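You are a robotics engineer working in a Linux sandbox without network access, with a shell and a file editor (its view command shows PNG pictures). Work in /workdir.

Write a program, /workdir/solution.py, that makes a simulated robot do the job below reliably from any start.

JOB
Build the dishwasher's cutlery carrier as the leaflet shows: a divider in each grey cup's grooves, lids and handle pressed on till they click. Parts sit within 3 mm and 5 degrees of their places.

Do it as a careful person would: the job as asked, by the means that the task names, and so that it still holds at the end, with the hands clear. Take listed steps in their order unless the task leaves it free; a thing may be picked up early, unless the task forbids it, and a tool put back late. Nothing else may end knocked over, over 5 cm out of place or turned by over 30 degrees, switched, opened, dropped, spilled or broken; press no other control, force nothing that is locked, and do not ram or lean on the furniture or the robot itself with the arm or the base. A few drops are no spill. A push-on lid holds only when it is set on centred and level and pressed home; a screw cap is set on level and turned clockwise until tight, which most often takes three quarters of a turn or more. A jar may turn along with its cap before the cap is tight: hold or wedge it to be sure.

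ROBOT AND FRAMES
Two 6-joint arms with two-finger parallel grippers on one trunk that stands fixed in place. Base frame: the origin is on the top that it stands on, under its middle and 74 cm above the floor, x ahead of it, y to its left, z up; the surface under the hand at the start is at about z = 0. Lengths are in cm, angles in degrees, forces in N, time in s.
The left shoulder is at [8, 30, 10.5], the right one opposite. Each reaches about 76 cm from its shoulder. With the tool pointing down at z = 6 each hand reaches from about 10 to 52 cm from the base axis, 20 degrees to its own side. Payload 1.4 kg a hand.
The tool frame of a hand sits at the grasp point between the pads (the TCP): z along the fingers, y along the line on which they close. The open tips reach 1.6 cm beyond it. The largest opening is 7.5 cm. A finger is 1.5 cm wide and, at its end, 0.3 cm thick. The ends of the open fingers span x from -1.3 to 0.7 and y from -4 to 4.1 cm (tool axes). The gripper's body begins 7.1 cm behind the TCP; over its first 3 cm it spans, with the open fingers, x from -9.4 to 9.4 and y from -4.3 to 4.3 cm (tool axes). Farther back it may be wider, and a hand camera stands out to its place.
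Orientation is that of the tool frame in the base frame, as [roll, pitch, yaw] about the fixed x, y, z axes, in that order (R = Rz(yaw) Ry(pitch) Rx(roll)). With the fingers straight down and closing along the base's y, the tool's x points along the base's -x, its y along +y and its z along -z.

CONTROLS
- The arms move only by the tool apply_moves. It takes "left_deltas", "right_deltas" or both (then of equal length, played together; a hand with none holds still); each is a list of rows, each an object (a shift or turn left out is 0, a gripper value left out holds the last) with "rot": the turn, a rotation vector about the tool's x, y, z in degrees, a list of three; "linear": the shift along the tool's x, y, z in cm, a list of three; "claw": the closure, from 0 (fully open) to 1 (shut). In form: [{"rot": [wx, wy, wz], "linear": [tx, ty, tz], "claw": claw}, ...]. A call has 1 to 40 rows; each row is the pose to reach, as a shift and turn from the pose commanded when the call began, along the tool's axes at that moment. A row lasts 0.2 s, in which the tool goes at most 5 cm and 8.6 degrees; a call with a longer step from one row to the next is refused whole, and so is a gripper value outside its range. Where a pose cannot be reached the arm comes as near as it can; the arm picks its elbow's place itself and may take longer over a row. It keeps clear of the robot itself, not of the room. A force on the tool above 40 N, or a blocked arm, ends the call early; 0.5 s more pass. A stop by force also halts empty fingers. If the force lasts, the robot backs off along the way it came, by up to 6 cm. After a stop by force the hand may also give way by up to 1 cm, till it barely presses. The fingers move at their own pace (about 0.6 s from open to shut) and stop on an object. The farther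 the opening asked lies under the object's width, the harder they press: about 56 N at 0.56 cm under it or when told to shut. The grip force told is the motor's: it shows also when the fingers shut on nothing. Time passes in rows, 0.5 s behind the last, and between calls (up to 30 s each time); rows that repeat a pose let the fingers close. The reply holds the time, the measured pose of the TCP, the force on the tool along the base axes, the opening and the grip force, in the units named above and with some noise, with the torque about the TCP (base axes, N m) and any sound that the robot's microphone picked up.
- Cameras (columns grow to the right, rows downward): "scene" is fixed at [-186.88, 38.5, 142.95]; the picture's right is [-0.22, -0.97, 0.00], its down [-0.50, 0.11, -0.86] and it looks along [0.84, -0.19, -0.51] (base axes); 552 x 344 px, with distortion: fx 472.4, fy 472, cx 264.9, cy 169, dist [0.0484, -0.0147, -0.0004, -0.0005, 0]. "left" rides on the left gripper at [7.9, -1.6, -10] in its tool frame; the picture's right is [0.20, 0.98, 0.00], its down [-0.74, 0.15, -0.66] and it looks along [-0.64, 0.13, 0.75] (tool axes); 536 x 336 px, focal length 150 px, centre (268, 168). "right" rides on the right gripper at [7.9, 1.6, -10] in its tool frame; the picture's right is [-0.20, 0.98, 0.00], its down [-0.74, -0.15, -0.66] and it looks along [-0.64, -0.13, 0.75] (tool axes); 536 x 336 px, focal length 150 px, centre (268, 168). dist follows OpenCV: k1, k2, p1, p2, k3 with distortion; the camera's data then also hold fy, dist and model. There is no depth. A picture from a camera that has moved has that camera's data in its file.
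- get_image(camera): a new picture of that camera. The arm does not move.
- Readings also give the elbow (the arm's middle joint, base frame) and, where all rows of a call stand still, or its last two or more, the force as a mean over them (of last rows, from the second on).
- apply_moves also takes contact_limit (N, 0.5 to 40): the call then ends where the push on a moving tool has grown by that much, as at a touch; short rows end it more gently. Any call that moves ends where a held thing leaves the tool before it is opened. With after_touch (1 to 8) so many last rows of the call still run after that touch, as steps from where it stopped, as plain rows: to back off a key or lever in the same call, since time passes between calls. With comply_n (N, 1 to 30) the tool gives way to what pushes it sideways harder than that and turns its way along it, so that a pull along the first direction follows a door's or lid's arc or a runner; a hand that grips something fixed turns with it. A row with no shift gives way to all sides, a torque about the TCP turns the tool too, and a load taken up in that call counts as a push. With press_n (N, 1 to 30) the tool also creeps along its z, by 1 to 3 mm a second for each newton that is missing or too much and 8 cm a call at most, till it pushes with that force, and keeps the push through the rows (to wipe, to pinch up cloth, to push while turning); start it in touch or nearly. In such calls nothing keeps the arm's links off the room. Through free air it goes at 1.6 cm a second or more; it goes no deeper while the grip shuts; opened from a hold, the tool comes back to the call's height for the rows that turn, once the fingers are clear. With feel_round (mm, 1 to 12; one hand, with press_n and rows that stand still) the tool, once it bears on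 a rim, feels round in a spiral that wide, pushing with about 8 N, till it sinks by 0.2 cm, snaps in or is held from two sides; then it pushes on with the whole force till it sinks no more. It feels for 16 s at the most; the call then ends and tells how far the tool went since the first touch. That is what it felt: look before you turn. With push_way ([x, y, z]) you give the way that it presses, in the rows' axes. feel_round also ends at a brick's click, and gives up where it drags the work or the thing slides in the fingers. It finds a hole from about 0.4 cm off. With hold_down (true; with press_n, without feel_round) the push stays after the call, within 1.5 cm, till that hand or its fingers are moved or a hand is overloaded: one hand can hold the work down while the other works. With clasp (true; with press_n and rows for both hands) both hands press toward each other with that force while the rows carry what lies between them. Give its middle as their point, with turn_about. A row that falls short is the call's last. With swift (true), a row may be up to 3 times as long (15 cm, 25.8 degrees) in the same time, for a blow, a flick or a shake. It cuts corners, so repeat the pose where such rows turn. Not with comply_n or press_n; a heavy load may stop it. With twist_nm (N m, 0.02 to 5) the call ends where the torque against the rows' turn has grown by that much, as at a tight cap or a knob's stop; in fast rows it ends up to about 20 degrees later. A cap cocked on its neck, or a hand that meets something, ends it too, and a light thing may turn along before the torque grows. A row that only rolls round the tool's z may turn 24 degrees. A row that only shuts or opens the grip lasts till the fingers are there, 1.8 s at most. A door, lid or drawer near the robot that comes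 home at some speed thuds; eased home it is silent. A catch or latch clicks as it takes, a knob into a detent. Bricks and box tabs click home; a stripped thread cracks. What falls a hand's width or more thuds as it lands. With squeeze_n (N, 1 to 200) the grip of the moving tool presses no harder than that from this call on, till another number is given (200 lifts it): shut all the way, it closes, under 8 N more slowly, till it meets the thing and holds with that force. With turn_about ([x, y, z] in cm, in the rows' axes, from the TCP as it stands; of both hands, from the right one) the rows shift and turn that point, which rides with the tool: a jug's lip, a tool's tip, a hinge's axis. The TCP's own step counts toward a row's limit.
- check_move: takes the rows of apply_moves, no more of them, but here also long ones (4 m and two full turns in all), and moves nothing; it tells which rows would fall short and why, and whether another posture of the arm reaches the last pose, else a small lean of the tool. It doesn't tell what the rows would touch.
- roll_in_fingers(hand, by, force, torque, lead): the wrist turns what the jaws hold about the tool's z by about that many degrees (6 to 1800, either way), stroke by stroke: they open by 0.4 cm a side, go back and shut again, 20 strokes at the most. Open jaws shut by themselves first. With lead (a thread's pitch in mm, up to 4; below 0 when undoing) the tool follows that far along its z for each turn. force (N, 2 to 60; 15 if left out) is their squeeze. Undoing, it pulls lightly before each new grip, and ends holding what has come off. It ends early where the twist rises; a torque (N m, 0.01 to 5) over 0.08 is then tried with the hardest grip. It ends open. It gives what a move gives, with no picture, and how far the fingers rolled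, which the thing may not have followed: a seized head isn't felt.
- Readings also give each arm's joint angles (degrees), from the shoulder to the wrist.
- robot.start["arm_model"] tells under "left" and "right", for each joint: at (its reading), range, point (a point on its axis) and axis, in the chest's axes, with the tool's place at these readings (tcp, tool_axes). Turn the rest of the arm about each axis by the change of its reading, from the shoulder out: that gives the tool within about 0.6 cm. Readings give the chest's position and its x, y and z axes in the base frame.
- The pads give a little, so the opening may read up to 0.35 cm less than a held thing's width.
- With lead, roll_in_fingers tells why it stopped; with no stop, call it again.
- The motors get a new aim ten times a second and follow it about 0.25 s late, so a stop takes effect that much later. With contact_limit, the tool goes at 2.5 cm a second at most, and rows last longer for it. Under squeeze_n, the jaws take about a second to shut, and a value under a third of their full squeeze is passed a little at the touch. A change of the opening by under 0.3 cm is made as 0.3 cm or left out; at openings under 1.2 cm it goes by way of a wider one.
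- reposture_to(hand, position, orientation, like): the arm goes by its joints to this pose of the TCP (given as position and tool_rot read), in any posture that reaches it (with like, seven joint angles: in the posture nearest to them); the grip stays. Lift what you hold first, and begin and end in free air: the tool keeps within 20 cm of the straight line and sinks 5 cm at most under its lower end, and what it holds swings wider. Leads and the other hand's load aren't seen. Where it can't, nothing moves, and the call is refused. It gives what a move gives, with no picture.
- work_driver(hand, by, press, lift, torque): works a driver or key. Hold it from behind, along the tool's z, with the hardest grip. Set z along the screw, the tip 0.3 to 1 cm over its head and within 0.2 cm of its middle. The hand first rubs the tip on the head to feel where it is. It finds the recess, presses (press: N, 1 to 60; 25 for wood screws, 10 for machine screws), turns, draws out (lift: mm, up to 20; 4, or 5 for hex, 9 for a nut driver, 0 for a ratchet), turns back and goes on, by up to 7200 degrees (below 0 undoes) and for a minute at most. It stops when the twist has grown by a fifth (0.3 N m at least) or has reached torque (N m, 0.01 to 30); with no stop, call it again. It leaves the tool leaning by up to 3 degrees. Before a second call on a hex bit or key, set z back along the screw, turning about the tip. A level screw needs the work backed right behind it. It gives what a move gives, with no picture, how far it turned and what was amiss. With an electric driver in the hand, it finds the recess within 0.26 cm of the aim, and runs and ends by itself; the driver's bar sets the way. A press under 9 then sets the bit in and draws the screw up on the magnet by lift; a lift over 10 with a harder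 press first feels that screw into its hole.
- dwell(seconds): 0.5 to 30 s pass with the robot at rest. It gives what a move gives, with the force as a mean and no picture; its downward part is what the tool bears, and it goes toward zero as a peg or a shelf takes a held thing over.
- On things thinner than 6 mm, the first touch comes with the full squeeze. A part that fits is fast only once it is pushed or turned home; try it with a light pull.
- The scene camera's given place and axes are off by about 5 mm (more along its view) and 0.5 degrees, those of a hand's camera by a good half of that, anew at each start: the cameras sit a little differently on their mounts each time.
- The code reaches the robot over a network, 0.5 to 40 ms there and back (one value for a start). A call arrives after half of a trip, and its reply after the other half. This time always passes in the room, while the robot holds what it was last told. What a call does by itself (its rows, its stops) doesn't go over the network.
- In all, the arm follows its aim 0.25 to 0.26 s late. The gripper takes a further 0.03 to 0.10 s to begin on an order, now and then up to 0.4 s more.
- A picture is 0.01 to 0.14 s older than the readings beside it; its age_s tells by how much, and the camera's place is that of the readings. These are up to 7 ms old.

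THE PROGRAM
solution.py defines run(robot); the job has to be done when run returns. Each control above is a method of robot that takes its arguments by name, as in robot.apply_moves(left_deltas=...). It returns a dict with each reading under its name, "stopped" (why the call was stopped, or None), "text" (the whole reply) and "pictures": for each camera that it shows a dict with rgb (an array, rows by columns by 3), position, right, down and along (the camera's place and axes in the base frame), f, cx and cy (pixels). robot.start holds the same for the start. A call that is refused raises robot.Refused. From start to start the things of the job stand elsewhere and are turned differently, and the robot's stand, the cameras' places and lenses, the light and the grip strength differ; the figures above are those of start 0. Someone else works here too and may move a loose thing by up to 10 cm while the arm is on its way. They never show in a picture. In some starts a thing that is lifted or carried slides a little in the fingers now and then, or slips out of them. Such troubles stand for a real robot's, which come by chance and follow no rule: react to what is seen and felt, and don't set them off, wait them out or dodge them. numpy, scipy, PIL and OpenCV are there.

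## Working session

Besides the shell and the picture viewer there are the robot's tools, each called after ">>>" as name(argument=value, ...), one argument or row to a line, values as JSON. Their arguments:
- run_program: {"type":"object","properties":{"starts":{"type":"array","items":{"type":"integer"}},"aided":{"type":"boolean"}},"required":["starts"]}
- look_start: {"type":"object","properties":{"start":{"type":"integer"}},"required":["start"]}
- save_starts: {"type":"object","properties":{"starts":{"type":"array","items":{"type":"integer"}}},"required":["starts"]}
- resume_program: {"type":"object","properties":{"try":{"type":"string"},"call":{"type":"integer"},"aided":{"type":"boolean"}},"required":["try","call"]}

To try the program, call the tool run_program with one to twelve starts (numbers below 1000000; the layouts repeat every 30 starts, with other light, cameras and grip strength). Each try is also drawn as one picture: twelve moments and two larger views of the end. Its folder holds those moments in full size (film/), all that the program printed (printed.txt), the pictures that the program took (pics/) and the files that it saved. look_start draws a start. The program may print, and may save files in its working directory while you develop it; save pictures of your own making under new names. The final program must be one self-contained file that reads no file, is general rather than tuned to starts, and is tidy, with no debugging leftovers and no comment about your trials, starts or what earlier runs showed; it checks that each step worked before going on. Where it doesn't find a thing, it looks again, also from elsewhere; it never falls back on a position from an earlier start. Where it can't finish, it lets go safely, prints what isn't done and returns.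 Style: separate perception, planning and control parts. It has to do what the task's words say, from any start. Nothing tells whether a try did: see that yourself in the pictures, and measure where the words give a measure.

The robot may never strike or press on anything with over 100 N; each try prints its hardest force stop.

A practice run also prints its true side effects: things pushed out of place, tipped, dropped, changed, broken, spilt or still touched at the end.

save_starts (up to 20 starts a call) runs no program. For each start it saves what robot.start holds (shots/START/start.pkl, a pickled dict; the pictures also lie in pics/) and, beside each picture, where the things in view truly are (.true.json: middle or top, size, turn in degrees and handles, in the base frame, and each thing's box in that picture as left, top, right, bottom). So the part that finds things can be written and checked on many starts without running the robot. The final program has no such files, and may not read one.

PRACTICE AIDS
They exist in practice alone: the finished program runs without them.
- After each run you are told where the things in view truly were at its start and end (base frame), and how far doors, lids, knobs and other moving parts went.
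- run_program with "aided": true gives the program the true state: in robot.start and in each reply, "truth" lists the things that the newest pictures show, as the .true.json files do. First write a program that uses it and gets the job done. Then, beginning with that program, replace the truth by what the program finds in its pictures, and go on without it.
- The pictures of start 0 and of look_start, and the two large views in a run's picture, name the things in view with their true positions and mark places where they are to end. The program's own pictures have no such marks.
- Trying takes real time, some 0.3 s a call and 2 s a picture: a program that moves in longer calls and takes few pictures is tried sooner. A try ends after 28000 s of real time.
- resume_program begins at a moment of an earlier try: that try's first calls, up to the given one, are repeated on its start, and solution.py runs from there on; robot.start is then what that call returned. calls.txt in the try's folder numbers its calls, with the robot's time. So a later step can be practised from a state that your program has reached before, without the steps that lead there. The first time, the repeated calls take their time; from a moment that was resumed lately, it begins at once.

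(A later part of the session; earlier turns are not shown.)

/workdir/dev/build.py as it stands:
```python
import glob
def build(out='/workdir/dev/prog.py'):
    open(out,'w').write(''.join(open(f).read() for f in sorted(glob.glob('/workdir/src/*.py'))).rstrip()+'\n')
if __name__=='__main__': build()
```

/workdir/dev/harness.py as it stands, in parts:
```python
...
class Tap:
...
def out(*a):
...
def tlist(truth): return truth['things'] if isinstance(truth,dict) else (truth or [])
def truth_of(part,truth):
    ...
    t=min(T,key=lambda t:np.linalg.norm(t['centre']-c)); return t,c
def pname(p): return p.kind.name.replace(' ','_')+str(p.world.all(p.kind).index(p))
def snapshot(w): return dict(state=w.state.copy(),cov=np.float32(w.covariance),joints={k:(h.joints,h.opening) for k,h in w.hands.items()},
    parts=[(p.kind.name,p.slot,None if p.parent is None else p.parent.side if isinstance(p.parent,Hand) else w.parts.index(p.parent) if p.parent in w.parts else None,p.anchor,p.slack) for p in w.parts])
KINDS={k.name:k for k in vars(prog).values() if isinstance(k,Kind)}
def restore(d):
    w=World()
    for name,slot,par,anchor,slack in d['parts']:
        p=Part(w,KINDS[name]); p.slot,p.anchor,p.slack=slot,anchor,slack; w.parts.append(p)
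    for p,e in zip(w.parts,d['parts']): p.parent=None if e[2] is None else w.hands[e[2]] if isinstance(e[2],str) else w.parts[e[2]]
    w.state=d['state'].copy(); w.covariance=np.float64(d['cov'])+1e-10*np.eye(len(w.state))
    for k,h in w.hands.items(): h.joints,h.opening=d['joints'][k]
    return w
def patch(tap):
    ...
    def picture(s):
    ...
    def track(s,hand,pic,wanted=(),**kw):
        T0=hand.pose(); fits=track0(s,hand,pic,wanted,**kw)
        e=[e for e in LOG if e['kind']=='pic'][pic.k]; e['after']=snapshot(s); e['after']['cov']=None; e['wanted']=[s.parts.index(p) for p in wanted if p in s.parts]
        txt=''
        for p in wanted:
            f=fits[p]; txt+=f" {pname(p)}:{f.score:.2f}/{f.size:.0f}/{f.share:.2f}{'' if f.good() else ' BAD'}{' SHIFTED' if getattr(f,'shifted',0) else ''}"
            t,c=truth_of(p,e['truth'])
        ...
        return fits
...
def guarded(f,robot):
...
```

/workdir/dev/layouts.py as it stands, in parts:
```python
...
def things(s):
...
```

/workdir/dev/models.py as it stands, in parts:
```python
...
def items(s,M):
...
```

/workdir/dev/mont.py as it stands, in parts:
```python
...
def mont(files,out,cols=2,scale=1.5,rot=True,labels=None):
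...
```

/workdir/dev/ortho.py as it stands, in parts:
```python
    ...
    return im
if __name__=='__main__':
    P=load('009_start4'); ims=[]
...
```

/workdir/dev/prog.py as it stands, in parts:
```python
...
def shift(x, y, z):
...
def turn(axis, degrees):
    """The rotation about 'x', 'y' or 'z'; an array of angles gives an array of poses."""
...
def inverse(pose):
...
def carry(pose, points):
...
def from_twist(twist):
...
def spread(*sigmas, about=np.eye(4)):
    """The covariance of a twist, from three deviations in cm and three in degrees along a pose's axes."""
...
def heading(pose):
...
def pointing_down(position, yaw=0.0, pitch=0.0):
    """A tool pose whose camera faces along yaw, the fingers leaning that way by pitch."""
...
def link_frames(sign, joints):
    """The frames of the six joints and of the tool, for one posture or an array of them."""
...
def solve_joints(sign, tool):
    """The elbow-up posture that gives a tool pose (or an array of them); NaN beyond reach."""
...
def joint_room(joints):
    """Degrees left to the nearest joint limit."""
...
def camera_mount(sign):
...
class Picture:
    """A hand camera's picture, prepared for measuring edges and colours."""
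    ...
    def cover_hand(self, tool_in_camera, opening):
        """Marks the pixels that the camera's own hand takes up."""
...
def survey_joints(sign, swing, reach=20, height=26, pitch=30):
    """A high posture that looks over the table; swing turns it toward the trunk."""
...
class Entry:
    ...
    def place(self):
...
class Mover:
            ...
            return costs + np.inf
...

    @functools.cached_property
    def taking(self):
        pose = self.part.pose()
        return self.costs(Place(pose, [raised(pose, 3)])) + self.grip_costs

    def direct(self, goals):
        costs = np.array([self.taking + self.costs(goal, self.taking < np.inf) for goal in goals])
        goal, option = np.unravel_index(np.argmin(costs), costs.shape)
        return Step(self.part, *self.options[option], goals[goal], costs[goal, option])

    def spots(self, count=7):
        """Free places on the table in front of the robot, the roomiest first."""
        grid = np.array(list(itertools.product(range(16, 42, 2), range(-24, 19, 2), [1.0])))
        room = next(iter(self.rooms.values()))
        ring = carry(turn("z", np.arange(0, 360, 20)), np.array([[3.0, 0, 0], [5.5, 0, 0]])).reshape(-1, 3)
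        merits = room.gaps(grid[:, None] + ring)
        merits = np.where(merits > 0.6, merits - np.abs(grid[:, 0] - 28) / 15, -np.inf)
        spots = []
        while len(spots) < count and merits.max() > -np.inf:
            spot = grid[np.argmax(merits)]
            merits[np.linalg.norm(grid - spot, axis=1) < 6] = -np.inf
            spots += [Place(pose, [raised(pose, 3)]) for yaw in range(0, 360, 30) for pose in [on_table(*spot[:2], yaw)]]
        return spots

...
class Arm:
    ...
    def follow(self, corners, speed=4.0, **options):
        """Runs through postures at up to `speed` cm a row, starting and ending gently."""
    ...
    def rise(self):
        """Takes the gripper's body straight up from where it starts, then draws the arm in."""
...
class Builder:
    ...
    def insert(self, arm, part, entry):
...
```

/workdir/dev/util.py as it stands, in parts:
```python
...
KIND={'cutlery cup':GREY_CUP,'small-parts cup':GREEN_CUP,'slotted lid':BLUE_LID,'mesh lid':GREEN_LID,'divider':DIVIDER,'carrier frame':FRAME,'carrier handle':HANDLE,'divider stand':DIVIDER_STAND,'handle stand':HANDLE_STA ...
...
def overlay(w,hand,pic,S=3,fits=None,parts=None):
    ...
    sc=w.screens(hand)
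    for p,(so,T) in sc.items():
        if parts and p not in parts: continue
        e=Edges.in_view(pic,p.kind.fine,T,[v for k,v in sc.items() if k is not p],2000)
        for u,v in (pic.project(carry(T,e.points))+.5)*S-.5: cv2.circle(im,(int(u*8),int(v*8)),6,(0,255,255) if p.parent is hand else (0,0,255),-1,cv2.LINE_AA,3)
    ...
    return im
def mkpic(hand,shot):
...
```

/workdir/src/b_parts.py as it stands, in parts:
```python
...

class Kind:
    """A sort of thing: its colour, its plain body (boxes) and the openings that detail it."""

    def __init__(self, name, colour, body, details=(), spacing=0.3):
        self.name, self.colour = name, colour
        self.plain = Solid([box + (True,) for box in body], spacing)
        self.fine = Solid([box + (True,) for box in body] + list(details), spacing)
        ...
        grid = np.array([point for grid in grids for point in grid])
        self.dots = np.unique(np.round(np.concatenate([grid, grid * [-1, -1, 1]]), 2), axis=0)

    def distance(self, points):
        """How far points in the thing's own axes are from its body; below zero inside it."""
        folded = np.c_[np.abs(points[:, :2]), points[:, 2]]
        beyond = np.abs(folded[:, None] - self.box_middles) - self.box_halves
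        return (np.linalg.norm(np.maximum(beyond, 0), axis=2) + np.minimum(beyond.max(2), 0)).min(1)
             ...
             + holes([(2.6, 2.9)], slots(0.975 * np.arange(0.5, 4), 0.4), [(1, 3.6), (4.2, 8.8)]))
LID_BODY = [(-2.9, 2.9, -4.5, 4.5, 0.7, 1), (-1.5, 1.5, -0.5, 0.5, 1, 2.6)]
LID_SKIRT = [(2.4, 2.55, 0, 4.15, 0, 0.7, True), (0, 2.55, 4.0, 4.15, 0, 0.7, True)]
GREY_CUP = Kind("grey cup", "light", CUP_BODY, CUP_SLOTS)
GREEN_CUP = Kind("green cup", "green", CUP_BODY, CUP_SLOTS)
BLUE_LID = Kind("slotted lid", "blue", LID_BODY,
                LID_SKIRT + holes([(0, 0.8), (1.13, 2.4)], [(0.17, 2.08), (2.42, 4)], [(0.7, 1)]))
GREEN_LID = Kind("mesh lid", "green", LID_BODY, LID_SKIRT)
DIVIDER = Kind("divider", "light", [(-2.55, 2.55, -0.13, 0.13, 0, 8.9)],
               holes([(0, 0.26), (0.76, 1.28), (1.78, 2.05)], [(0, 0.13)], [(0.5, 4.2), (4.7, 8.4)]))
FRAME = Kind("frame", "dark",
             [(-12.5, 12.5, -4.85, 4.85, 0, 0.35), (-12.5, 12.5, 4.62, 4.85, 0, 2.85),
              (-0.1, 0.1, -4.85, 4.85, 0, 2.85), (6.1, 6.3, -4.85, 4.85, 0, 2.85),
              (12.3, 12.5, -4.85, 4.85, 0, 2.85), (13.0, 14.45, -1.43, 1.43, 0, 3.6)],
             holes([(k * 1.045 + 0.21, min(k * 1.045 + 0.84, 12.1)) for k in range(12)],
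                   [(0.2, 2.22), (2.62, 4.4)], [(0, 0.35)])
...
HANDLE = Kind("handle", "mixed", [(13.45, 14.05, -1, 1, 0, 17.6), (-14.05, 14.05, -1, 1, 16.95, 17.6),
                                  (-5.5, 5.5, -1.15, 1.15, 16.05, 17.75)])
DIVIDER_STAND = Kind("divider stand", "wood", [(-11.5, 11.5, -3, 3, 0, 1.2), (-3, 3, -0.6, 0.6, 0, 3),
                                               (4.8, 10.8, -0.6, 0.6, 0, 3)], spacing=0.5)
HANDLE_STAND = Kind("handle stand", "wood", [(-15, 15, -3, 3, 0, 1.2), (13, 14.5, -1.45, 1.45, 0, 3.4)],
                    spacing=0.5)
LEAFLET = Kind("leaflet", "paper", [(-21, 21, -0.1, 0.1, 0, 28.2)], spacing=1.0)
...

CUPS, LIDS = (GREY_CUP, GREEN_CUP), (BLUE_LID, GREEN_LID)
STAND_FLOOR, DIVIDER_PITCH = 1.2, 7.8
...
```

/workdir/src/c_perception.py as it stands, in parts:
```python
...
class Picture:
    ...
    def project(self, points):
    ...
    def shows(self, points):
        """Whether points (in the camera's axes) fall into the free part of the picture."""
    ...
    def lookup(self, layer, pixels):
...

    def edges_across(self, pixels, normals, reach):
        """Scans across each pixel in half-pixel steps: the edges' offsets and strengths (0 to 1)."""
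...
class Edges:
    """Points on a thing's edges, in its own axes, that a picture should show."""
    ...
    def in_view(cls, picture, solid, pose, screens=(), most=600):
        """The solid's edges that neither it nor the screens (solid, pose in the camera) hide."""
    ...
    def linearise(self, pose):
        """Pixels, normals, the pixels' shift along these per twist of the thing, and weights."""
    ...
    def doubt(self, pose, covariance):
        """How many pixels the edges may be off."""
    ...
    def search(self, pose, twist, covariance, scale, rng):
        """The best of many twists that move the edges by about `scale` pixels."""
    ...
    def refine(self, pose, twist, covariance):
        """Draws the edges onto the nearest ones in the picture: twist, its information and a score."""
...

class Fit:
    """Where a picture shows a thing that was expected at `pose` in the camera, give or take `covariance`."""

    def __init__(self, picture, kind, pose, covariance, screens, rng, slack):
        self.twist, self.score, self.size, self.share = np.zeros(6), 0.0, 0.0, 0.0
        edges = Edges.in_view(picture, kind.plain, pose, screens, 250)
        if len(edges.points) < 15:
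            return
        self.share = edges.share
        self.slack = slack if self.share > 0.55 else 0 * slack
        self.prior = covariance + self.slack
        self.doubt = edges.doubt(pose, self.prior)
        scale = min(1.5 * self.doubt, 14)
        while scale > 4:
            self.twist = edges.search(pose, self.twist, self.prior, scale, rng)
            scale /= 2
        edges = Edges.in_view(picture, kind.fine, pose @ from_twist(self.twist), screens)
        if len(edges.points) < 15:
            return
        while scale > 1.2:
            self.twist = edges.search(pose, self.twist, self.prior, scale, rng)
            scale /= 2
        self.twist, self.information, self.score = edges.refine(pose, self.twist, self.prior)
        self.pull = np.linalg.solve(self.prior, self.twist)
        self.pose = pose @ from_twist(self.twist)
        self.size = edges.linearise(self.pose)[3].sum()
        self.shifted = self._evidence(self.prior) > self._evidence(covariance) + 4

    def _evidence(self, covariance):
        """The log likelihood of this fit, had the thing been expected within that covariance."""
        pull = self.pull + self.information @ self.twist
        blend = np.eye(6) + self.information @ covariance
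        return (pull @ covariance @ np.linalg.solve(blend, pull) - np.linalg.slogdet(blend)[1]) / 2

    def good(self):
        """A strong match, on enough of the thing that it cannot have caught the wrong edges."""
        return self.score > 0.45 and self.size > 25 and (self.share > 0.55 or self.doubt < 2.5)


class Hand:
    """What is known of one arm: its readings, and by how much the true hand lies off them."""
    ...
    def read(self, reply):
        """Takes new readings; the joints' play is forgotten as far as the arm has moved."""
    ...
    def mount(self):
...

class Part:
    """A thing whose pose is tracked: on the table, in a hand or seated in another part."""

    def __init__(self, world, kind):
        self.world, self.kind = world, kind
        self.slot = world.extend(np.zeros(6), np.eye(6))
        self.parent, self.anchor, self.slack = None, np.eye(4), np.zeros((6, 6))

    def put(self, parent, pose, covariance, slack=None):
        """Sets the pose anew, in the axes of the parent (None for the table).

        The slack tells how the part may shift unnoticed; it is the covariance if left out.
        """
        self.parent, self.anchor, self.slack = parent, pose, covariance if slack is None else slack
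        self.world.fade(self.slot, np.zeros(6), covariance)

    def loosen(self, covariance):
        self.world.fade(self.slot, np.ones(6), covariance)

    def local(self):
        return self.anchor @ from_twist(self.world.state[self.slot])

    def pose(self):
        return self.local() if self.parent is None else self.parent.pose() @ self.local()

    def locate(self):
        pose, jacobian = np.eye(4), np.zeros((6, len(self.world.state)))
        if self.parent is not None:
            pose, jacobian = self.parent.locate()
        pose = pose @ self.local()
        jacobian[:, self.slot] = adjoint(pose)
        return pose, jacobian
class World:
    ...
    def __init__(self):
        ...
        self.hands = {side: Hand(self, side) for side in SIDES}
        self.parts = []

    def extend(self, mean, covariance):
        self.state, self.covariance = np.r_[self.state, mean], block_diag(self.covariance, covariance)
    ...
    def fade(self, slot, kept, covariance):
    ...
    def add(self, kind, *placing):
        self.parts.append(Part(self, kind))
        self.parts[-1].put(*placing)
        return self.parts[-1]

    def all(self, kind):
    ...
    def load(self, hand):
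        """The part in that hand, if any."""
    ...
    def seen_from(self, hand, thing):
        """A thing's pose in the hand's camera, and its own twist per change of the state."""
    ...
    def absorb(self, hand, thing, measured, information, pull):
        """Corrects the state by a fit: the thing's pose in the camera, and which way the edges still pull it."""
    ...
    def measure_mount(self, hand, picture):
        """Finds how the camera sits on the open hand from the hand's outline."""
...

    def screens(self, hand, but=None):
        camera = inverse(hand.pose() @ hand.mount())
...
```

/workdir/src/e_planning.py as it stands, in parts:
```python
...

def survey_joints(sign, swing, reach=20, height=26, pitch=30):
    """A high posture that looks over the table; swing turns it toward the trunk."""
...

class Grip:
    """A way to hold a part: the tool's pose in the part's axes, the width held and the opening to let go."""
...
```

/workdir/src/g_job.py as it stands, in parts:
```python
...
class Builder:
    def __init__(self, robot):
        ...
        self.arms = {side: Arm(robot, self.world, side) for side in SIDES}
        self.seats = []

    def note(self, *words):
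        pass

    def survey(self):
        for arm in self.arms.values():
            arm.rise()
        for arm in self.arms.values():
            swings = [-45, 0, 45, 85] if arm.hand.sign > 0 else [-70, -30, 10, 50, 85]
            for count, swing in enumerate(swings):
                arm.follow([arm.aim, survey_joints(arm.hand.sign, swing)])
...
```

View /workdir/dev/m.png

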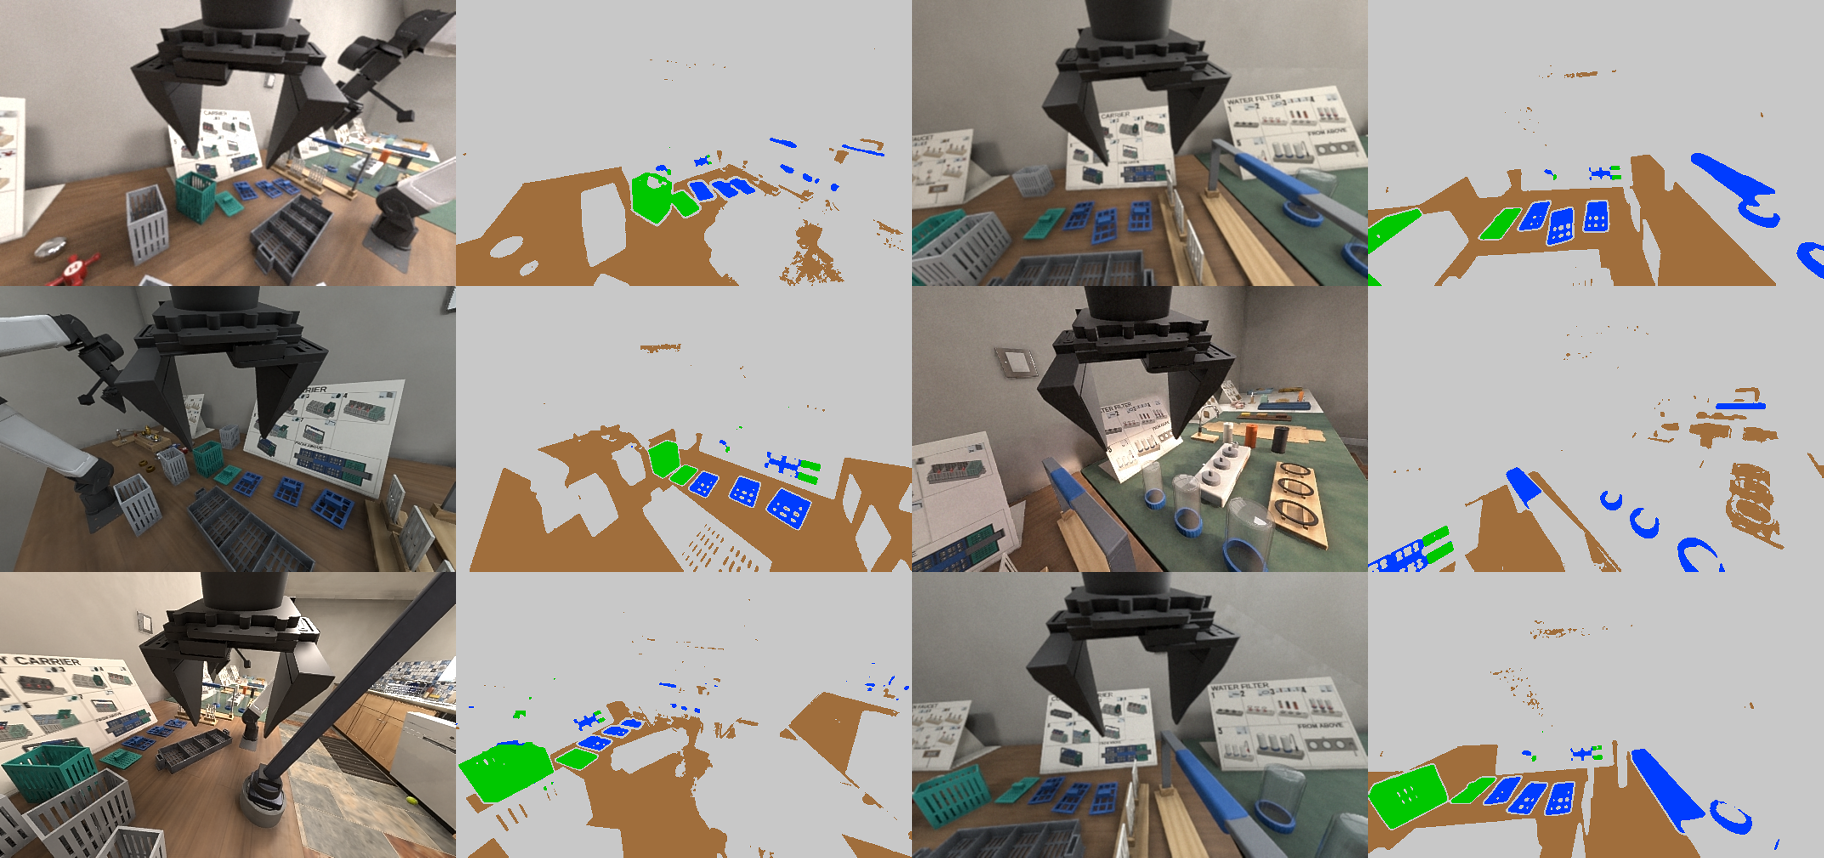

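```bash
cd /workdir && cp -r src dev/src_v1 && python3 - <<'E'
s=open('src/b_parts.py').read()
s=s.replace('''    """A sort of thing: its colour, its plain body (boxes) and the openings that detail it."""

    def __init__(self, name, colour, body, details=(), spacing=0.3):
        self.name, self.colour = name, colour
''','''    """A sort of thing: its plain body (boxes), the hue of each box and the openings that detail it."""

    def __init__(self, name, hues, body, details=(), spacing=0.3):
        self.name, self.rests = name, [np.eye(4)]
''')
s=s.replace('''        self.dots = np.unique(np.round(np.concatenate([grid, grid * [-1, -1, 1]]), 2), axis=0)
''','''        self.dots = np.unique(np.round(np.concatenate([grid, grid * [-1, -1, 1]]), 2), axis=0)
        self.middle = (self.plain.low + self.plain.high) / 2
        self.boxes = [(self.box_middles[k] + self.box_halves[k] * CUBE) * [way, way, 1]
                      for k in range(len(body)) for way in (1, -1)]
        self.box_hues = np.repeat(np.broadcast_to(hues, len(body)), 2)
''')
s=s.replace('''class Kind:
''','''CUBE = np.array(list(itertools.product((-1, 1), repeat=3)))
WOOD, GREY, GREEN, BLUE = range(4)


class Kind:
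''')
for a,b in [('"light"','GREY'),('"green"','GREEN'),('"blue"','BLUE'),('"dark"','GREY'),('"mixed"','(GREY, GREY, BLUE)'),('"wood"','WOOD'),('"paper"','GREY')]:
    s=s.replace(', '+a+',',', '+b+',')
s=s.replace("(-1.5, 1.5, -0.5, 0.5, 1, 2.6)]","(-1.5, 1.5, -0.57, 0.57, 1, 2.6)]")
s=s.replace('''CUPS, LIDS =''','''LEAFLET.rests = [turn("x", 20), turn("x", -20)]

CUPS, LIDS =''')
open('src/b_parts.py','w').write(s)

s=open('src/c_perception.py').read()
s=s.replace('''    def edges_across(self, pixels, normals, reach):''','''    @functools.cached_property
    def hues(self):
        """Each pixel's class of colour; the hand's dark grey housing gives the white balance."""
        housing = self.rgb[-28:-4, self.width // 2 - 18:self.width // 2 + 18].mean((0, 1))
        tone = np.log(cv2.GaussianBlur(self.rgb, (0, 0), 0.7) + 5) - np.log(housing + 5)
        chroma = tone[..., [0, 2]] - tone[..., [1]]
        classes = {WOOD: (0.2, -0.22), GREY: (0, 0), GREEN: (-0.7, -0.06), BLUE: (-0.4, 0.4)}
        return np.argmin([np.sum((chroma - np.float32(classes[hue])) ** 2, -1) for hue in sorted(classes)], 0)

    @functools.cached_property
    def directions(self):
        """For each pixel and eight directions, how well an edge nearby runs that way."""
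        grey = self.tone.mean(2, keepdims=True)
        vivid = grey + 2 * (self.tone - grey)
        dx, dy = (cv2.Sobel(vivid, -1, *order, scale=1 / 8) for order in ((1, 0), (0, 1)))
        xx, yy, xy = (np.mean(product, 2) for product in (dx * dx, dy * dy, dx * dy))
        strength, across = (xx + yy) / (xx + yy + 0.05 ** 2), np.arctan2(2 * xy, xx - yy)
        layers = np.dstack([strength * np.maximum(-np.cos(across - k * np.pi / 4), 0) ** 3 for k in range(8)])
        layers = cv2.GaussianBlur(cv2.dilate(np.float32(layers), np.ones((3, 3))), (0, 0), 1.0)
        return layers - 0.5 * cv2.blur(layers, (15, 15))

    def edges_across(self, pixels, normals, reach):''')
a=s.index('class Fit:'); b=s.index('class Hand:')
s=s[:a]+'''class Fit:
    """Where a picture shows a thing that was expected at `pose` in the camera, give or take `covariance`."""

    def __init__(self, picture, kind, pose, covariance, screens, rng):
        self.score = self.size = self.doubt = 0.0
        edges, twist = Edges.in_view(picture, kind.plain, pose, screens, 250), np.zeros(6)
        self.share = edges.share
        if len(edges.points) < 15:
            return
        self.doubt = edges.doubt(pose, covariance)
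        scale = min(1.5 * self.doubt, 14)
        while scale > 4:
            twist = edges.search(pose, twist, covariance, scale, rng)
            scale /= 2
        edges = Edges.in_view(picture, kind.fine, pose @ from_twist(twist), screens)
        if len(edges.points) < 15:
            return
        while scale > 1.2:
            twist = edges.search(pose, twist, covariance, scale, rng)
            scale /= 2
        twist, self.information, self.score = edges.refine(pose, twist, covariance)
        self.pull = np.linalg.solve(covariance, twist)
        self.pose = pose @ from_twist(twist)
        self.size = edges.linearise(self.pose)[3].sum()

    def good(self):
        """A strong match, the stronger where it could have caught the wrong edges."""
        return self.size > 25 and self.score > (0.45 if self.share > 0.55 or self.doubt < 2.5 else 0.62)


class Hunt:
    """Searches a whole picture for a thing on the table, together with what stands in it."""

    def __init__(self, picture, camera, pieces, screens, rng):
        """The camera's pose, the pieces as (kind, pose in the thing) and known things as (kind, pose in the camera)."""
        self.picture, self.to_camera, self.rng = picture, inverse(camera), rng
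        self.nearest = np.full(picture.blind.shape, np.inf, np.float32)
        boxes = [carry(pose, box) for kind, pose in screens for box in kind.boxes]
        for box in sorted(boxes, key=lambda box: -np.linalg.norm(box, axis=1).min()):
            if box[:, 2].min() > 0.5:
                hull = cv2.convexHull(np.int32(picture.project(box) + 0.5))
                cv2.fillConvexPoly(self.nearest, hull, float(np.linalg.norm(box, axis=1).min()))
        boxes = np.array([carry(pose, box) for kind, pose in pieces for box in kind.boxes])
        self.probes = np.concatenate([0.6 * boxes[:, corner] + 0.4 * boxes.mean(1) for corner in (0, 3, 5, 6)])
        self.hues = np.tile(np.concatenate([kind.box_hues for kind, _ in pieces]), 4)
        rows = np.concatenate([np.dstack([carry(pose, solid.points), carry(pose, solid.points + 0.2 * solid.along),
                                          solid.outward @ pose[:3, :3].T])[solid.convex]
                               for solid, pose in [(kind.plain, pose) for kind, pose in pieces]])
        self.edges = np.float32(np.moveaxis(rows[rng.permutation(len(rows))[:200]], 2, 0))

    def seen(self, poses, points):
        """Pixels of the thing's points at each pose, and whether nothing known hides them."""
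        points = carry(np.float32(self.to_camera @ poses), points)
        pixels, distances = self.picture.project(points), np.linalg.norm(points, axis=-1)
        return pixels, self.picture.shows(points) & (distances < np.minimum(self.picture.lookup(self.nearest, pixels), 70))

    def colouring(self, poses):
        """The share of the thing that has the right hue in the picture, at each pose."""
        pixels, seen = self.seen(poses, np.float32(self.probes))
        right = seen & (self.picture.lookup(self.picture.hues, pixels) == self.hues)
        return right.sum(1) / np.maximum(seen.sum(1), 0.6 * len(self.hues))

    def merit(self, poses):
        points, ahead, outward = self.edges
        eyes = np.float32(inverse(self.to_camera @ poses)[:, None, :3, 3])
        facing = ((eyes - points) * outward > 0.05).any(2)
        pixels, seen = self.seen(poses, points)
        run = self.seen(poses, ahead)[0] - pixels
        direction = np.round(np.arctan2(run[..., 1], run[..., 0]) * 8 / np.pi).astype(int) % 8
        match = np.take_along_axis(self.picture.lookup(self.picture.directions, pixels), direction[..., None], 2)[..., 0]
        seen &= facing
        return (match * seen).sum(1) / np.maximum(seen.sum(1), 0.7 * facing.sum(1)) + 0.4 * self.colouring(poses)

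    def places(self, rest, yaws, count):
        """The likeliest distinct poses of the thing resting in one way, with their merits."""
        def poses(rows):
            result = turn("z", rows[:, 2])
            result[:, :2, 3] = rows[:, :2]
            return result @ rest

        cells = np.mgrid[-14:64:1.5, -78:50:1.5, 0:1].reshape(3, -1).T
        cells = cells[self.colouring(poses(cells)) > 0.15]
        rows = (cells[:, None] + np.outer(np.arange(0, yaws, 15), [0, 0, 1])).reshape(-1, 3)
        colouring = self.colouring(poses(rows))
        rows = rows[np.argsort(-colouring)[:min(6000, np.sum(colouring > 0.55))]]
        for kept, apart, jitter in ((60, 1.5, 1.0), (25, 2.0, 0.5), (count, 2.5, 0)):
            if not len(rows):
                return []
            merits, best = self.merit(poses(rows)), []
            while len(best) < kept and merits.max() > 0:
                best.append((merits.max(), rows[merits.argmax()]))
                turned = (rows[:, 2] - best[-1][1][2] + yaws / 2) % yaws - yaws / 2
                merits[np.hypot(np.linalg.norm(rows[:, :2] - best[-1][1][:2], axis=1), turned / 12) < apart] = 0
            steps = self.rng.normal(0, jitter, (30, 3)) * [0.6, 0.6, 5] * (np.arange(30) > 0)[:, None]
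            rows = np.reshape([row + steps for _, row in best], (-1, 3))
        return [(merit, poses(row[None])[0]) for merit, row in best]


'''+s[b:]
a=s.index('class Part:'); b=s.index('    def loosen(self')
s=s[:a]+'''class Part:
    """A thing whose pose is tracked: on the table, in a hand or seated in another part."""

    def __init__(self, world, kind):
        self.world, self.kind, self.found = world, kind, False
        self.slot = world.extend(np.zeros(6), np.eye(6))
        self.parent, self.anchor, self.slack = None, np.eye(4), np.zeros((6, 6))

    def put(self, parent, pose, covariance, slack=None):
        """Sets the pose anew, in the axes of the parent (None for the table).

        The slack tells how the part may shift unnoticed; it is the covariance if left out.
        """
        self.parent, self.anchor, self.slack = parent, pose, covariance if slack is None else slack
        self.world.fade(self.slot, np.zeros(6), covariance)
        self.found = True

    def lay(self, pose, sigma=0.3):
        """Sets the pose anew as one of rest on the table."""
        level = inverse(pose) @ shift(*pose[:2, 3], 0)
        self.put(None, pose, spread(sigma, sigma, 0.02, 0.05, 0.05, min(10 * sigma, 30), about=level),
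                 spread(0.3, 0.3, 0.02, 0.05, 0.05, 3, about=level))

    def root(self):
        """The part at the bottom of the assembly that this one is in."""
        return self.parent.root() if isinstance(self.parent, Part) else self

    def members(self):
        return [part for part in self.world.stock if part.root() is self]

'''+s[b:]
s=s.replace('''        self.parts = []

''','''        self.stock = []

    @property
    def parts(self):
        """The things whose place is known."""
        return [part for part in self.stock if part.root().found]

    def missing(self):
        return [part for part in self.stock if part.root() is part and not part.found]

''')
s=s.replace('''        self.parts.append(Part(self, kind))
        self.parts[-1].put(*placing)
        return self.parts[-1]
''','''        self.stock.append(Part(self, kind))
        if placing:
            self.stock[-1].put(*placing)
        return self.stock[-1]
''')
a=s.index('    def screens(self, hand')
s=s[:a]+'''    def screens(self, hand):
        """Each known thing's pose in the hand's camera."""
        camera = inverse(hand.pose() @ hand.mount())
        return {part: camera @ part.pose() for part in self.parts}

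    def fit(self, hand, picture, part):
        """Fits one part, or finds it a little shifted, and takes a good fit in."""
        pose, jacobian = self.seen_from(hand, part)
        screens = [(other.kind.plain, place) for other, place in self.screens(hand).items() if other is not part]
        covariance, root = jacobian @ self.covariance @ jacobian.T, part.root()
        fit = Fit(picture, part.kind, pose, covariance, screens, self.rng)
        if fit.score < 0.7 and fit.share > 0.25:
            lever = jacobian[:, root.slot]
            shifted = Fit(picture, part.kind, pose, covariance + lever @ root.slack @ lever.T, screens, self.rng)
            if shifted.good() and shifted.score > fit.score + 0.05:
                root.loosen(root.slack)
                fit = shifted
        if fit.good():
            self.absorb(hand, part, fit.pose, fit.information, fit.pull)
        return fit

    def largest_first(self, hand, picture):
        sizes = {}
        for part, pose in self.screens(hand).items():
            points = carry(pose, part.kind.plain.points[::8])
            sizes[part] = np.sum(picture.shows(points) / np.maximum(np.linalg.norm(points, axis=1), 15) ** 2)
        return sorted(sizes, key=sizes.get, reverse=True)

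    def track(self, hand, picture, wanted=(), most=6):
        """Fits the wanted things and those that show best, and returns their fits."""
        order = [part for rank, part in enumerate(self.largest_first(hand, picture)) if rank < most or part in wanted]
        fits = {}
        for part in order + list(wanted):
            if part not in fits or not fits[part].good():
                fits[part] = self.fit(hand, picture, part)
        return fits

    def find(self, hand, picture, root):
        """Searches the picture for a missing thing and, if it is there, starts to track it."""
        pieces = [(part.kind, inverse(root.pose()) @ part.pose()) for part in root.members()]
        screens = [(part.kind, pose) for part, pose in self.screens(hand).items()]
        hunt = Hunt(picture, hand.pose() @ hand.mount(), pieces, screens, self.rng)
        places = [place for rest in root.kind.rests for place in hunt.places(rest, 180, 4)]
        before, trials = (self.state, self.covariance), []
        for merit, pose in sorted(places, key=lambda place: -place[0])[:4]:
            self.state, self.covariance = (array.copy() for array in before)
            trials.append((self.try_place(hand, picture, root, pose), merit, root.anchor, self.state, self.covariance))
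        self.trials = trials
        best = max(trials, key=lambda trial: trial[0], default=[0])
        root.found = best[0] > 0.55
        if root.found:
            root.anchor, self.state, self.covariance = best[2:]
        else:
            self.state, self.covariance = before
        return root.found

    def try_place(self, hand, picture, root, pose):
        """Takes the thing to lie in that line of sight and returns how well it fits there."""
        root.lay(pose, 10)
        seen = self.seen_from(hand, root)[0]
        sightline = shift(*root.kind.middle)
        sightline[:3, :3] = Rotation.align_vectors([inverse(seen)[:3, 3] - root.kind.middle], [[0, 0, 1]])[0].as_matrix()
        self.absorb(hand, root, seen, np.linalg.inv(spread(0.5, 0.5, 4, 4, 4, 4, about=sightline)), np.zeros(6))
        fits = [self.fit(hand, picture, part) for part in self.largest_first(hand, picture) if part.root() is root]
        size = sum(fit.size for fit in fits)
        share = sum(fit.size * fit.share for fit in fits) / max(size, 1)
        self.detail = size, share
        return sum(fit.size * fit.score for fit in fits) / (size + 10) * (share > 0.5)

'''+'\n'
open('src/c_perception.py','w').write(s)
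s=open('src/g_job.py').read()
s=s.replace('''        self.seats = []
''','''        self.seats = []
        world = self.world
        self.frame = world.add(FRAME)
        for kind in [GREEN_CUP, GREEN_LID] + [GREY_CUP, BLUE_LID] * 3:
            world.add(kind)
        stand = world.add(DIVIDER_STAND)
        for slot in (-1, 0, 1):
            world.add(DIVIDER, stand, shift(slot * DIVIDER_PITCH, 0, STAND_FLOOR), spread(0.08, 0.05, 0.02, 1, 0.3, 0.5))
        world.add(HANDLE, world.add(HANDLE_STAND), shift(0, 0, STAND_FLOOR), spread(0.1, 0.1, 0.02, 1, 0.1, 0.4))
        world.add(LEAFLET)
''',1)
open('src/g_job.py','w').write(s)

# dev tools: follow the new interface
s=open('dev/util.py').read()
s=s.replace("for p,(so,T) in sc.items():","for p,T in sc.items():").replace("[v for k,v in sc.items() if k is not p]","[(k.kind.plain,v) for k,v in sc.items() if k is not p]")
open('dev/util.py','w').write(s)
s=open('dev/harness.py').read()
s=s.replace("w.parts.index(p.parent) if p.parent in w.parts else None,p.anchor,p.slack) for p in w.parts])","w.stock.index(p.parent),p.anchor,p.slack,p.found) for p in w.stock])")
s=s.replace("""    for name,slot,par,anchor,slack in d['parts']:
        p=Part(w,KINDS[name]); p.slot,p.anchor,p.slack=slot,anchor,slack; w.parts.append(p)
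    for p,e in zip(w.parts,d['parts']): p.parent=None if e[2] is None else w.hands[e[2]] if isinstance(e[2],str) else w.parts[e[2]]""","""    for name,slot,par,anchor,slack,*f in d['parts']:
        p=Part(w,KINDS[name]); p.slot,p.anchor,p.slack,p.found=slot,anchor,slack,f[0] if f else True; w.stock.append(p)
    for p,e in zip(w.stock,d['parts']): p.parent=None if e[2] is None else w.hands[e[2]] if isinstance(e[2],str) else w.stock[e[2]]""")
s=s.replace("str(p.world.all(p.kind).index(p))","str([q for q in p.world.stock if q.kind is p.kind].index(p))").replace("[s.parts.index(p) for p in wanted if p in s.parts]","[s.stock.index(p) for p in wanted]")
open('dev/harness.py','w').write(s)
E
python3 dev/build.py && cd dev && cat > t_find.py <<'E'
from view import *
import glob
def allthings(run,P):
    s=int(run.split('start')[-1]); T=list(things(s%30))
    for e in P:
        for t in tlist(e['truth']):
            if not any(o['name']==t['name'] and np.allclose(o['centre'],t['centre'],atol=.5) for o in T): T.append(t)
    return s,T
KIND['carrier leaflet']=LEAFLET
verbose=len(sys.argv)>2
for run in sys.argv[1].split(','):
    P=load(run)[:9]; s,T=allthings(run,P)
    class R: start=pickle.load(open(f'/workdir/shots/{s%30}/start.pkl','rb'))
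    b=Builder(R); w=b.world; t0=time.time(); txt=''
    for i,e in enumerate(P):
        h=w.hands[e['h']]; j,o=e['before']['joints'][e['h']]
        kept=np.zeros(6); w.fade(h.slot[h.PLAY],kept,h.PLAY_COVARIANCE); h.joints,h.opening=j,o
        pic=mkpic(h,e['pic'])
        if i in (0,1,4,5): w.measure_mount(h,pic)
        w.track(h,pic,most=20); failed=set()
        for root in w.missing():
            if root.kind in failed: continue
            t1=time.time(); ok=w.find(h,pic,root)
            if not ok: failed.add(root.kind)
            t,c=truth_of(root.members()[-1] if root.kind is HANDLE_STAND else root,T)
            if root.kind is HANDLE_STAND: t,c=truth_of(next(p for p in root.members() if p.kind is HANDLE),T)
            if root.kind is DIVIDER_STAND: t,c=truth_of(root.members()[2],T)
            err=np.linalg.norm((c-t['centre'])[:2]) if t else -1
            if verbose and w.trials: print(i,pname(root),'OK' if ok else '--',' '.join('%.2f/%.2f'%tr[:2] for tr in w.trials),'err %.1f'%err if ok else '','%.1fs'%(time.time()-t1))
            if ok: txt+=f' {i}:{pname(root)}({max(tr[0] for tr in w.trials):.2f})'
    print(run,'%.0fs'%(time.time()-t0),txt)
    r=''
    for p in w.parts:
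        t,c=truth_of(p,T)
        if t:
            d=np.linalg.norm((c-t['centre'])[:2]); a=((heading(p.pose())-t['yaw']+90)%180-90)
            if d>1 or abs(a)>4 or p.kind is LEAFLET: r+=f' {pname(p)} {(c-t["centre"])[:2]} {a:.0f}'
    print('    off:',r,'MISSING',[pname(p) for p in w.missing()],flush=True)
E
python3 t_find.py 010_start2 v
```

```text
0 frame0 -- 0.20/0.42 0.18/0.39 0.20/0.39 0.18/0.39  0.7s
0 grey_cup0 -- 0.27/0.62 0.37/0.60 0.22/0.56 0.18/0.56  0.5s
0 divider_stand0 -- 0.26/0.51 0.40/0.51 0.35/0.48 0.24/0.48  0.8s
0 handle_stand0 -- 0.29/0.52 0.34/0.52 0.34/0.50 0.25/0.50  0.8s
0 leaflet0 -- 0.19/0.75 0.31/0.69 0.20/0.67 0.39/0.67  0.7s
1 frame0 -- 0.32/0.59 0.31/0.59 0.39/0.58 0.40/0.58  0.8s
1 green_cup0 OK 0.64/0.91 0.53/0.75 0.49/0.72 0.49/0.69 err 2.8 0.6s
1 mesh_lid0 OK 0.00/0.64 0.62/0.58 0.00/0.56 0.47/0.53 err 13.6 0.2s
1 grey_cup0 OK 0.52/0.86 0.64/0.85 0.47/0.81 0.59/0.79 err 9.5 0.7s
1 slotted_lid0 OK 0.59/0.87 0.53/0.83 0.52/0.82 0.59/0.82 err 8.9 0.4s
1 grey_cup1 -- 0.44/0.80 0.24/0.78 0.24/0.77 0.35/0.74  0.7s
1 slotted_lid1 -- 0.54/0.77 0.43/0.71 0.54/0.69 0.51/0.66  0.3s
1 divider_stand0 OK 0.62/0.67 0.40/0.61 0.58/0.61 0.18/0.61 err 42.9 1.0s
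1 handle_stand0 -- 0.30/0.57 0.29/0.57 0.29/0.56 0.37/0.55  1.1s
1 leaflet0 -- 0.29/0.77 0.30/0.75 0.29/0.74 0.30/0.74  1.4s
2 frame0 -- 0.52/0.82 0.53/0.81 0.54/0.78 0.50/0.77  1.6s
2 grey_cup1 OK 0.59/0.95 0.56/0.81 0.47/0.78 0.54/0.78 err 3.8 1.2s
2 slotted_lid1 -- 0.53/0.92 0.49/0.90 0.48/0.88 0.48/0.86  0.3s
2 grey_cup2 -- 0.53/0.83 0.37/0.78 0.35/0.78 0.27/0.78  1.1s
2 handle_stand0 -- 0.39/0.62 0.38/0.61 0.37/0.60 0.36/0.58  1.1s
2 leaflet0 -- 0.30/0.80 0.37/0.78 0.52/0.77 0.34/0.77  1.4s
3 frame0 OK 0.56/0.85 0.50/0.81 0.52/0.80 0.47/0.77 err 5.3 1.3s
3 slotted_lid1 OK 0.61/0.95 0.60/0.94 0.50/0.86 0.50/0.85 err 2.9 0.3s
3 grey_cup2 -- 0.49/0.85 0.49/0.76 0.32/0.76 0.29/0.74  1.0s
3 slotted_lid2 OK 0.60/0.94 0.50/0.87 0.50/0.86 0.47/0.81 err 6.5 0.4s
3 handle_stand0 -- 0.42/0.63 0.40/0.61 0.42/0.60 0.34/0.59  1.1s
3 leaflet0 -- 0.32/0.81 0.50/0.76 0.38/0.75 0.34/0.75  1.5s
4 grey_cup2 -- 0.30/0.81 0.28/0.79 0.27/0.76 0.27/0.75  1.0s
4 handle_stand0 -- 0.52/0.73 0.44/0.57 0.28/0.48 0.29/0.47  0.6s
4 leaflet0 -- 0.23/0.78 0.17/0.76 0.22/0.75 0.39/0.75  1.4s
5 grey_cup2 -- 0.33/0.75 0.21/0.74 0.28/0.74 0.23/0.74  1.1s
5 handle_stand0 OK 0.65/0.88 0.52/0.67 0.64/0.62 0.48/0.57 err 0.5 0.9s
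5 leaflet0 OK 0.57/0.90 0.61/0.85 0.55/0.81 0.49/0.79 err -1.0 1.4s
6 grey_cup2 -- 0.29/0.77 0.44/0.74 0.40/0.73 0.32/0.72  1.1s
7 grey_cup2 OK 0.55/0.94 0.16/0.77 0.33/0.76 0.32/0.75 err 1.0 1.2s
010_start2 35s  1:green_cup0(0.64) 1:mesh_lid0(0.62) 1:grey_cup0(0.64) 1:slotted_lid0(0.59) 1:divider_stand0(0.62) 2:grey_cup1(0.59) 3:frame0(0.56) 3:slotted_lid1(0.61) 3:slotted_lid2(0.60) 5:handle_stand0(0.65) 5:leaflet0(0.61) 7:grey_cup2(0.55)
    off:  frame0 [-1.43 -3.39] -2 green_cup0 [ 1.53 -2.7 ] -4 mesh_lid0 [ 7.86 10.94] 19 grey_cup0 [ 6.43 -6.64] -23 slotted_lid0 [ 4.47 -6.9 ] -7 grey_cup1 [ 1.08 -3.39] -7 slotted_lid1 [3.55 3.3 ] -12 slotted_lid2 [-2.62  3.69] 12 divider_stand0 [27.49 38.13] -26 divider0 [26.76 34.63] -26 divider1 [19.73 38.01] -26 divider2 [12.63 41.22] -26 handle_stand0 [-1.46  0.6 ] -2 handle0 [-1.46  0.52] -2 MISSING []
```

```bash
cd /workdir/dev && python3 - <<'E'
from util import *
for h in (18,22,25,28,32):
    row=[]
    for r in (8,12,16,20,25,30,35,40):
        ok=[p for p in range(-30,60,2) if joint_room(solve_joints(1,pointing_down([6+r,30,h],0,p)))>3]
        row.append(f'{r}:{min(ok) if ok else None}')
    print(h,row)
E
python3 - <<'E'
import sys; sys.path.insert(0,'/workdir/dev')
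from view import *
P=load('010_start2')[:9]
mont([e['pic']['rgb'][...,::-1] for e in P],'/workdir/dev/m.png',3,1.0,rot=True)
E
```

```text
18 ['8:30', '12:16', '16:8', '20:6', '25:4', '30:6', '35:10', '40:14']
22 ['8:42', '12:30', '16:22', '20:16', '25:14', '30:14', '35:18', '40:20']
25 ['8:None', '12:36', '16:30', '20:24', '25:22', '30:22', '35:22', '40:26']
28 ['8:None', '12:44', '16:36', '20:32', '25:28', '30:28', '35:28', '40:32']
32 ['8:None', '12:52', '16:44', '20:40', '25:36', '30:36', '35:36', '40:40']
```

View /workdir/dev/m.png

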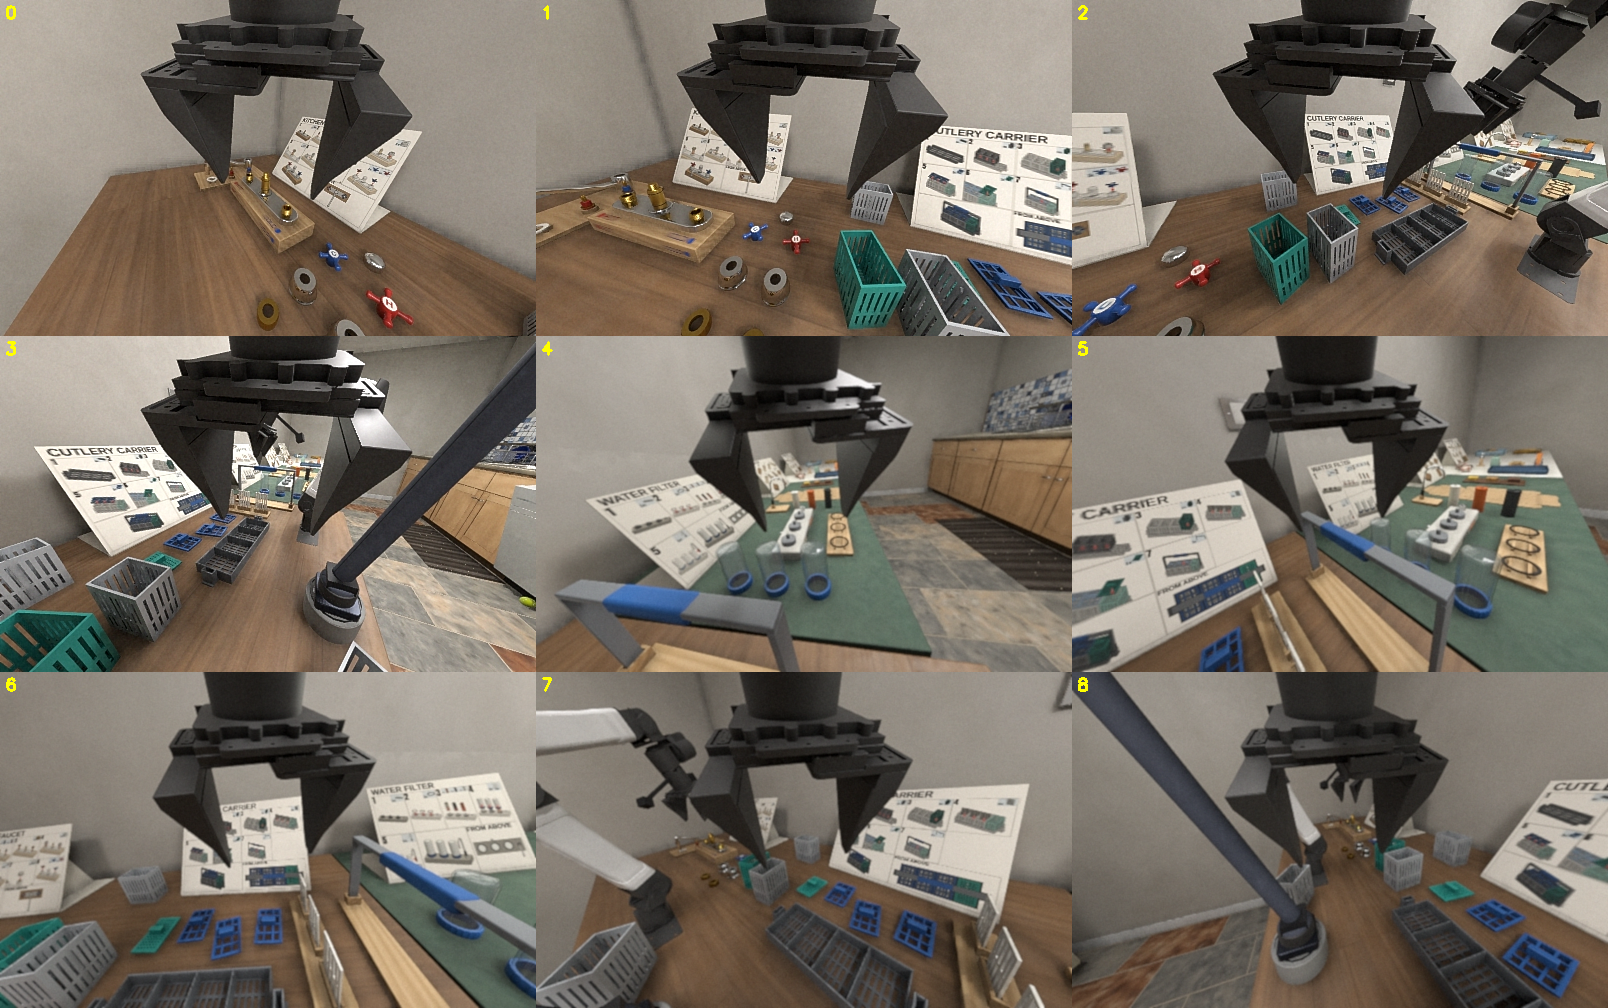

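```bash
cd /workdir/dev && cat > t_cover.py <<'E'
from util import *
cells=np.mgrid[-6:60:2.,-66:40:2.,0:1].reshape(3,-1).T
keep=(np.linalg.norm(cells[:,:2],axis=1)>9)&(np.linalg.norm(np.abs(cells[:,:2])-[6,30],axis=1)>9)&~((cells[:,1]<-38)&(cells[:,0]<10))&~((cells[:,0]>50)&(cells[:,1]<10))
cells=cells[keep]
def quality(sign,swing,roll):
    j=survey_joints(sign,swing); j[5]=roll; T=link_frames(sign,j)[-1]; cam=T@camera_mount(sign)
    p=Picture(dict(rgb=np.zeros((336,536,3),np.uint8),f=150,cx=268,cy=168),sign); p.cover_hand(inverse(camera_mount(sign)),7.5)
    ok=np.ones(len(cells),bool)
    for d in ([4,4,0],[-4,4,0],[4,-4,0],[-4,-4,0],[0,0,8],[0,0,0]): ok&=p.shows(carry(inverse(cam),cells+d))
    r=cells-cam[:3,3]; d=np.linalg.norm(r,axis=1)
    return ok*(-r[:,2]/d)*(30/d)**2
if __name__=='__main__':
  C=[(s,sw,ro) for s in (1,-1) for sw in range(-70,91,10) for ro in (-110,-80,-50,0,50,80,110)]
  Q=np.array([quality(*c) for c in C]); chosen=[]
  def val(idx):
    q=np.sort(np.vstack([Q[idx],np.zeros((2,len(cells)))]),0); return np.sqrt(q[-1]+0.5*q[-2]).mean()
  for k in range(12):
    b=max((i for i in range(len(C)) if i not in chosen),key=lambda i:val(chosen+[i])); chosen.append(b); print(C[b],'%.3f'%val(chosen),'blind %.2f'%(Q[chosen].max(0)==0).mean())
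  old=[C.index(c) for c in [(1,-40,0),(1,0,0),(1,40,0),(1,80,0),(-1,-70,0),(-1,-30,0),(-1,10,0),(-1,50,0),(-1,80,0)]]; print('old',val(old),(Q[old].max(0)==0).mean())
  for plan in ([(-30,110),(20,110),(70,110),(70,-110),(20,-110),(-30,-110)],[(-30,-110),(15,-110),(60,-110),(80,80),(30,80),(-20,80)],[(-30,-80),(10,-80),(50,-80),(80,0),(70,80),(30,80),(-10,80),(-10,0)]):
    C2=[(s,*p) for s in (1,-1) for p in plan]; n=len(Q); Q=np.vstack([Q,[quality(*c) for c in C2]]); idx=list(range(n,len(Q))); print(plan,val(idx),(Q[idx].max(0)==0).mean())
E
python3 t_cover.py
```

```text
(1, 60, 50) 0.300 blind 0.31
(-1, 90, 80) 0.445 blind 0.08
(-1, -30, 110) 0.546 blind 0.07
(-1, 50, 80) 0.622 blind 0.02
(1, 10, -110) 0.674 blind 0.01
(-1, -40, -110) 0.721 blind 0.00
(1, 20, 110) 0.750 blind 0.00
(-1, 20, 110) 0.775 blind 0.00
(-1, -60, 110) 0.795 blind 0.00
(1, 0, 80) 0.808 blind 0.00
(-1, 0, 80) 0.820 blind 0.00
(1, 90, 80) 0.829 blind 0.00
old 0.6169107705626988 0.0016142050040355124
[(-30, 110), (20, 110), (70, 110), (70, -110), (20, -110), (-30, -110)] 0.7865570549305358 0.0
[(-30, -110), (15, -110), (60, -110), (80, 80), (30, 80), (-20, 80)] 0.77793432616861 0.0
[(-30, -80), (10, -80), (50, -80), (80, 0), (70, 80), (30, 80), (-10, 80), (-10, 0)] 0.7775820301169548 0.0
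```

```bash
cd /workdir && python3 - <<'E'
s=open('src/e_planning.py').read()
a=s.index('def survey_joints'); b=s.index('class Grip:')
s=s[:a]+'''def survey_joints(sign, swing, roll=0):
    """A high posture that looks over the table; swing turns the arm toward the trunk and roll the camera."""
    joints = solve_joints(sign, pointing_down([26, 30 * sign, 26], 0, 30))
    joints[[0, 5]] = swing, roll
    return joints


def parked_joints(sign):
    return survey_joints(sign, -25)


SWEEP = [(-50, 100), (-10, 100), (30, 100), (70, 90), (80, 30), (65, -100), (15, -100), (-35, -100)]


'''+s[b:]
open('src/e_planning.py','w').write(s)
E
python3 dev/build.py
cat > solution.py <<'E'
import sys; sys.path.insert(0,'/workdir/dev')
from harness import *
def main(tap):
    b=Builder(tap)
    for arm in b.arms.values(): arm.rise()
    for arm in b.arms.values():
        for view in SWEEP:
            arm.follow([arm.aim, survey_joints(arm.hand.sign, *view)]); arm.picture()
        arm.follow([arm.aim, parked_joints(arm.hand.sign)]); arm.picture()
def run(robot): guarded(main,robot)
E
```

```text
(no output)
```

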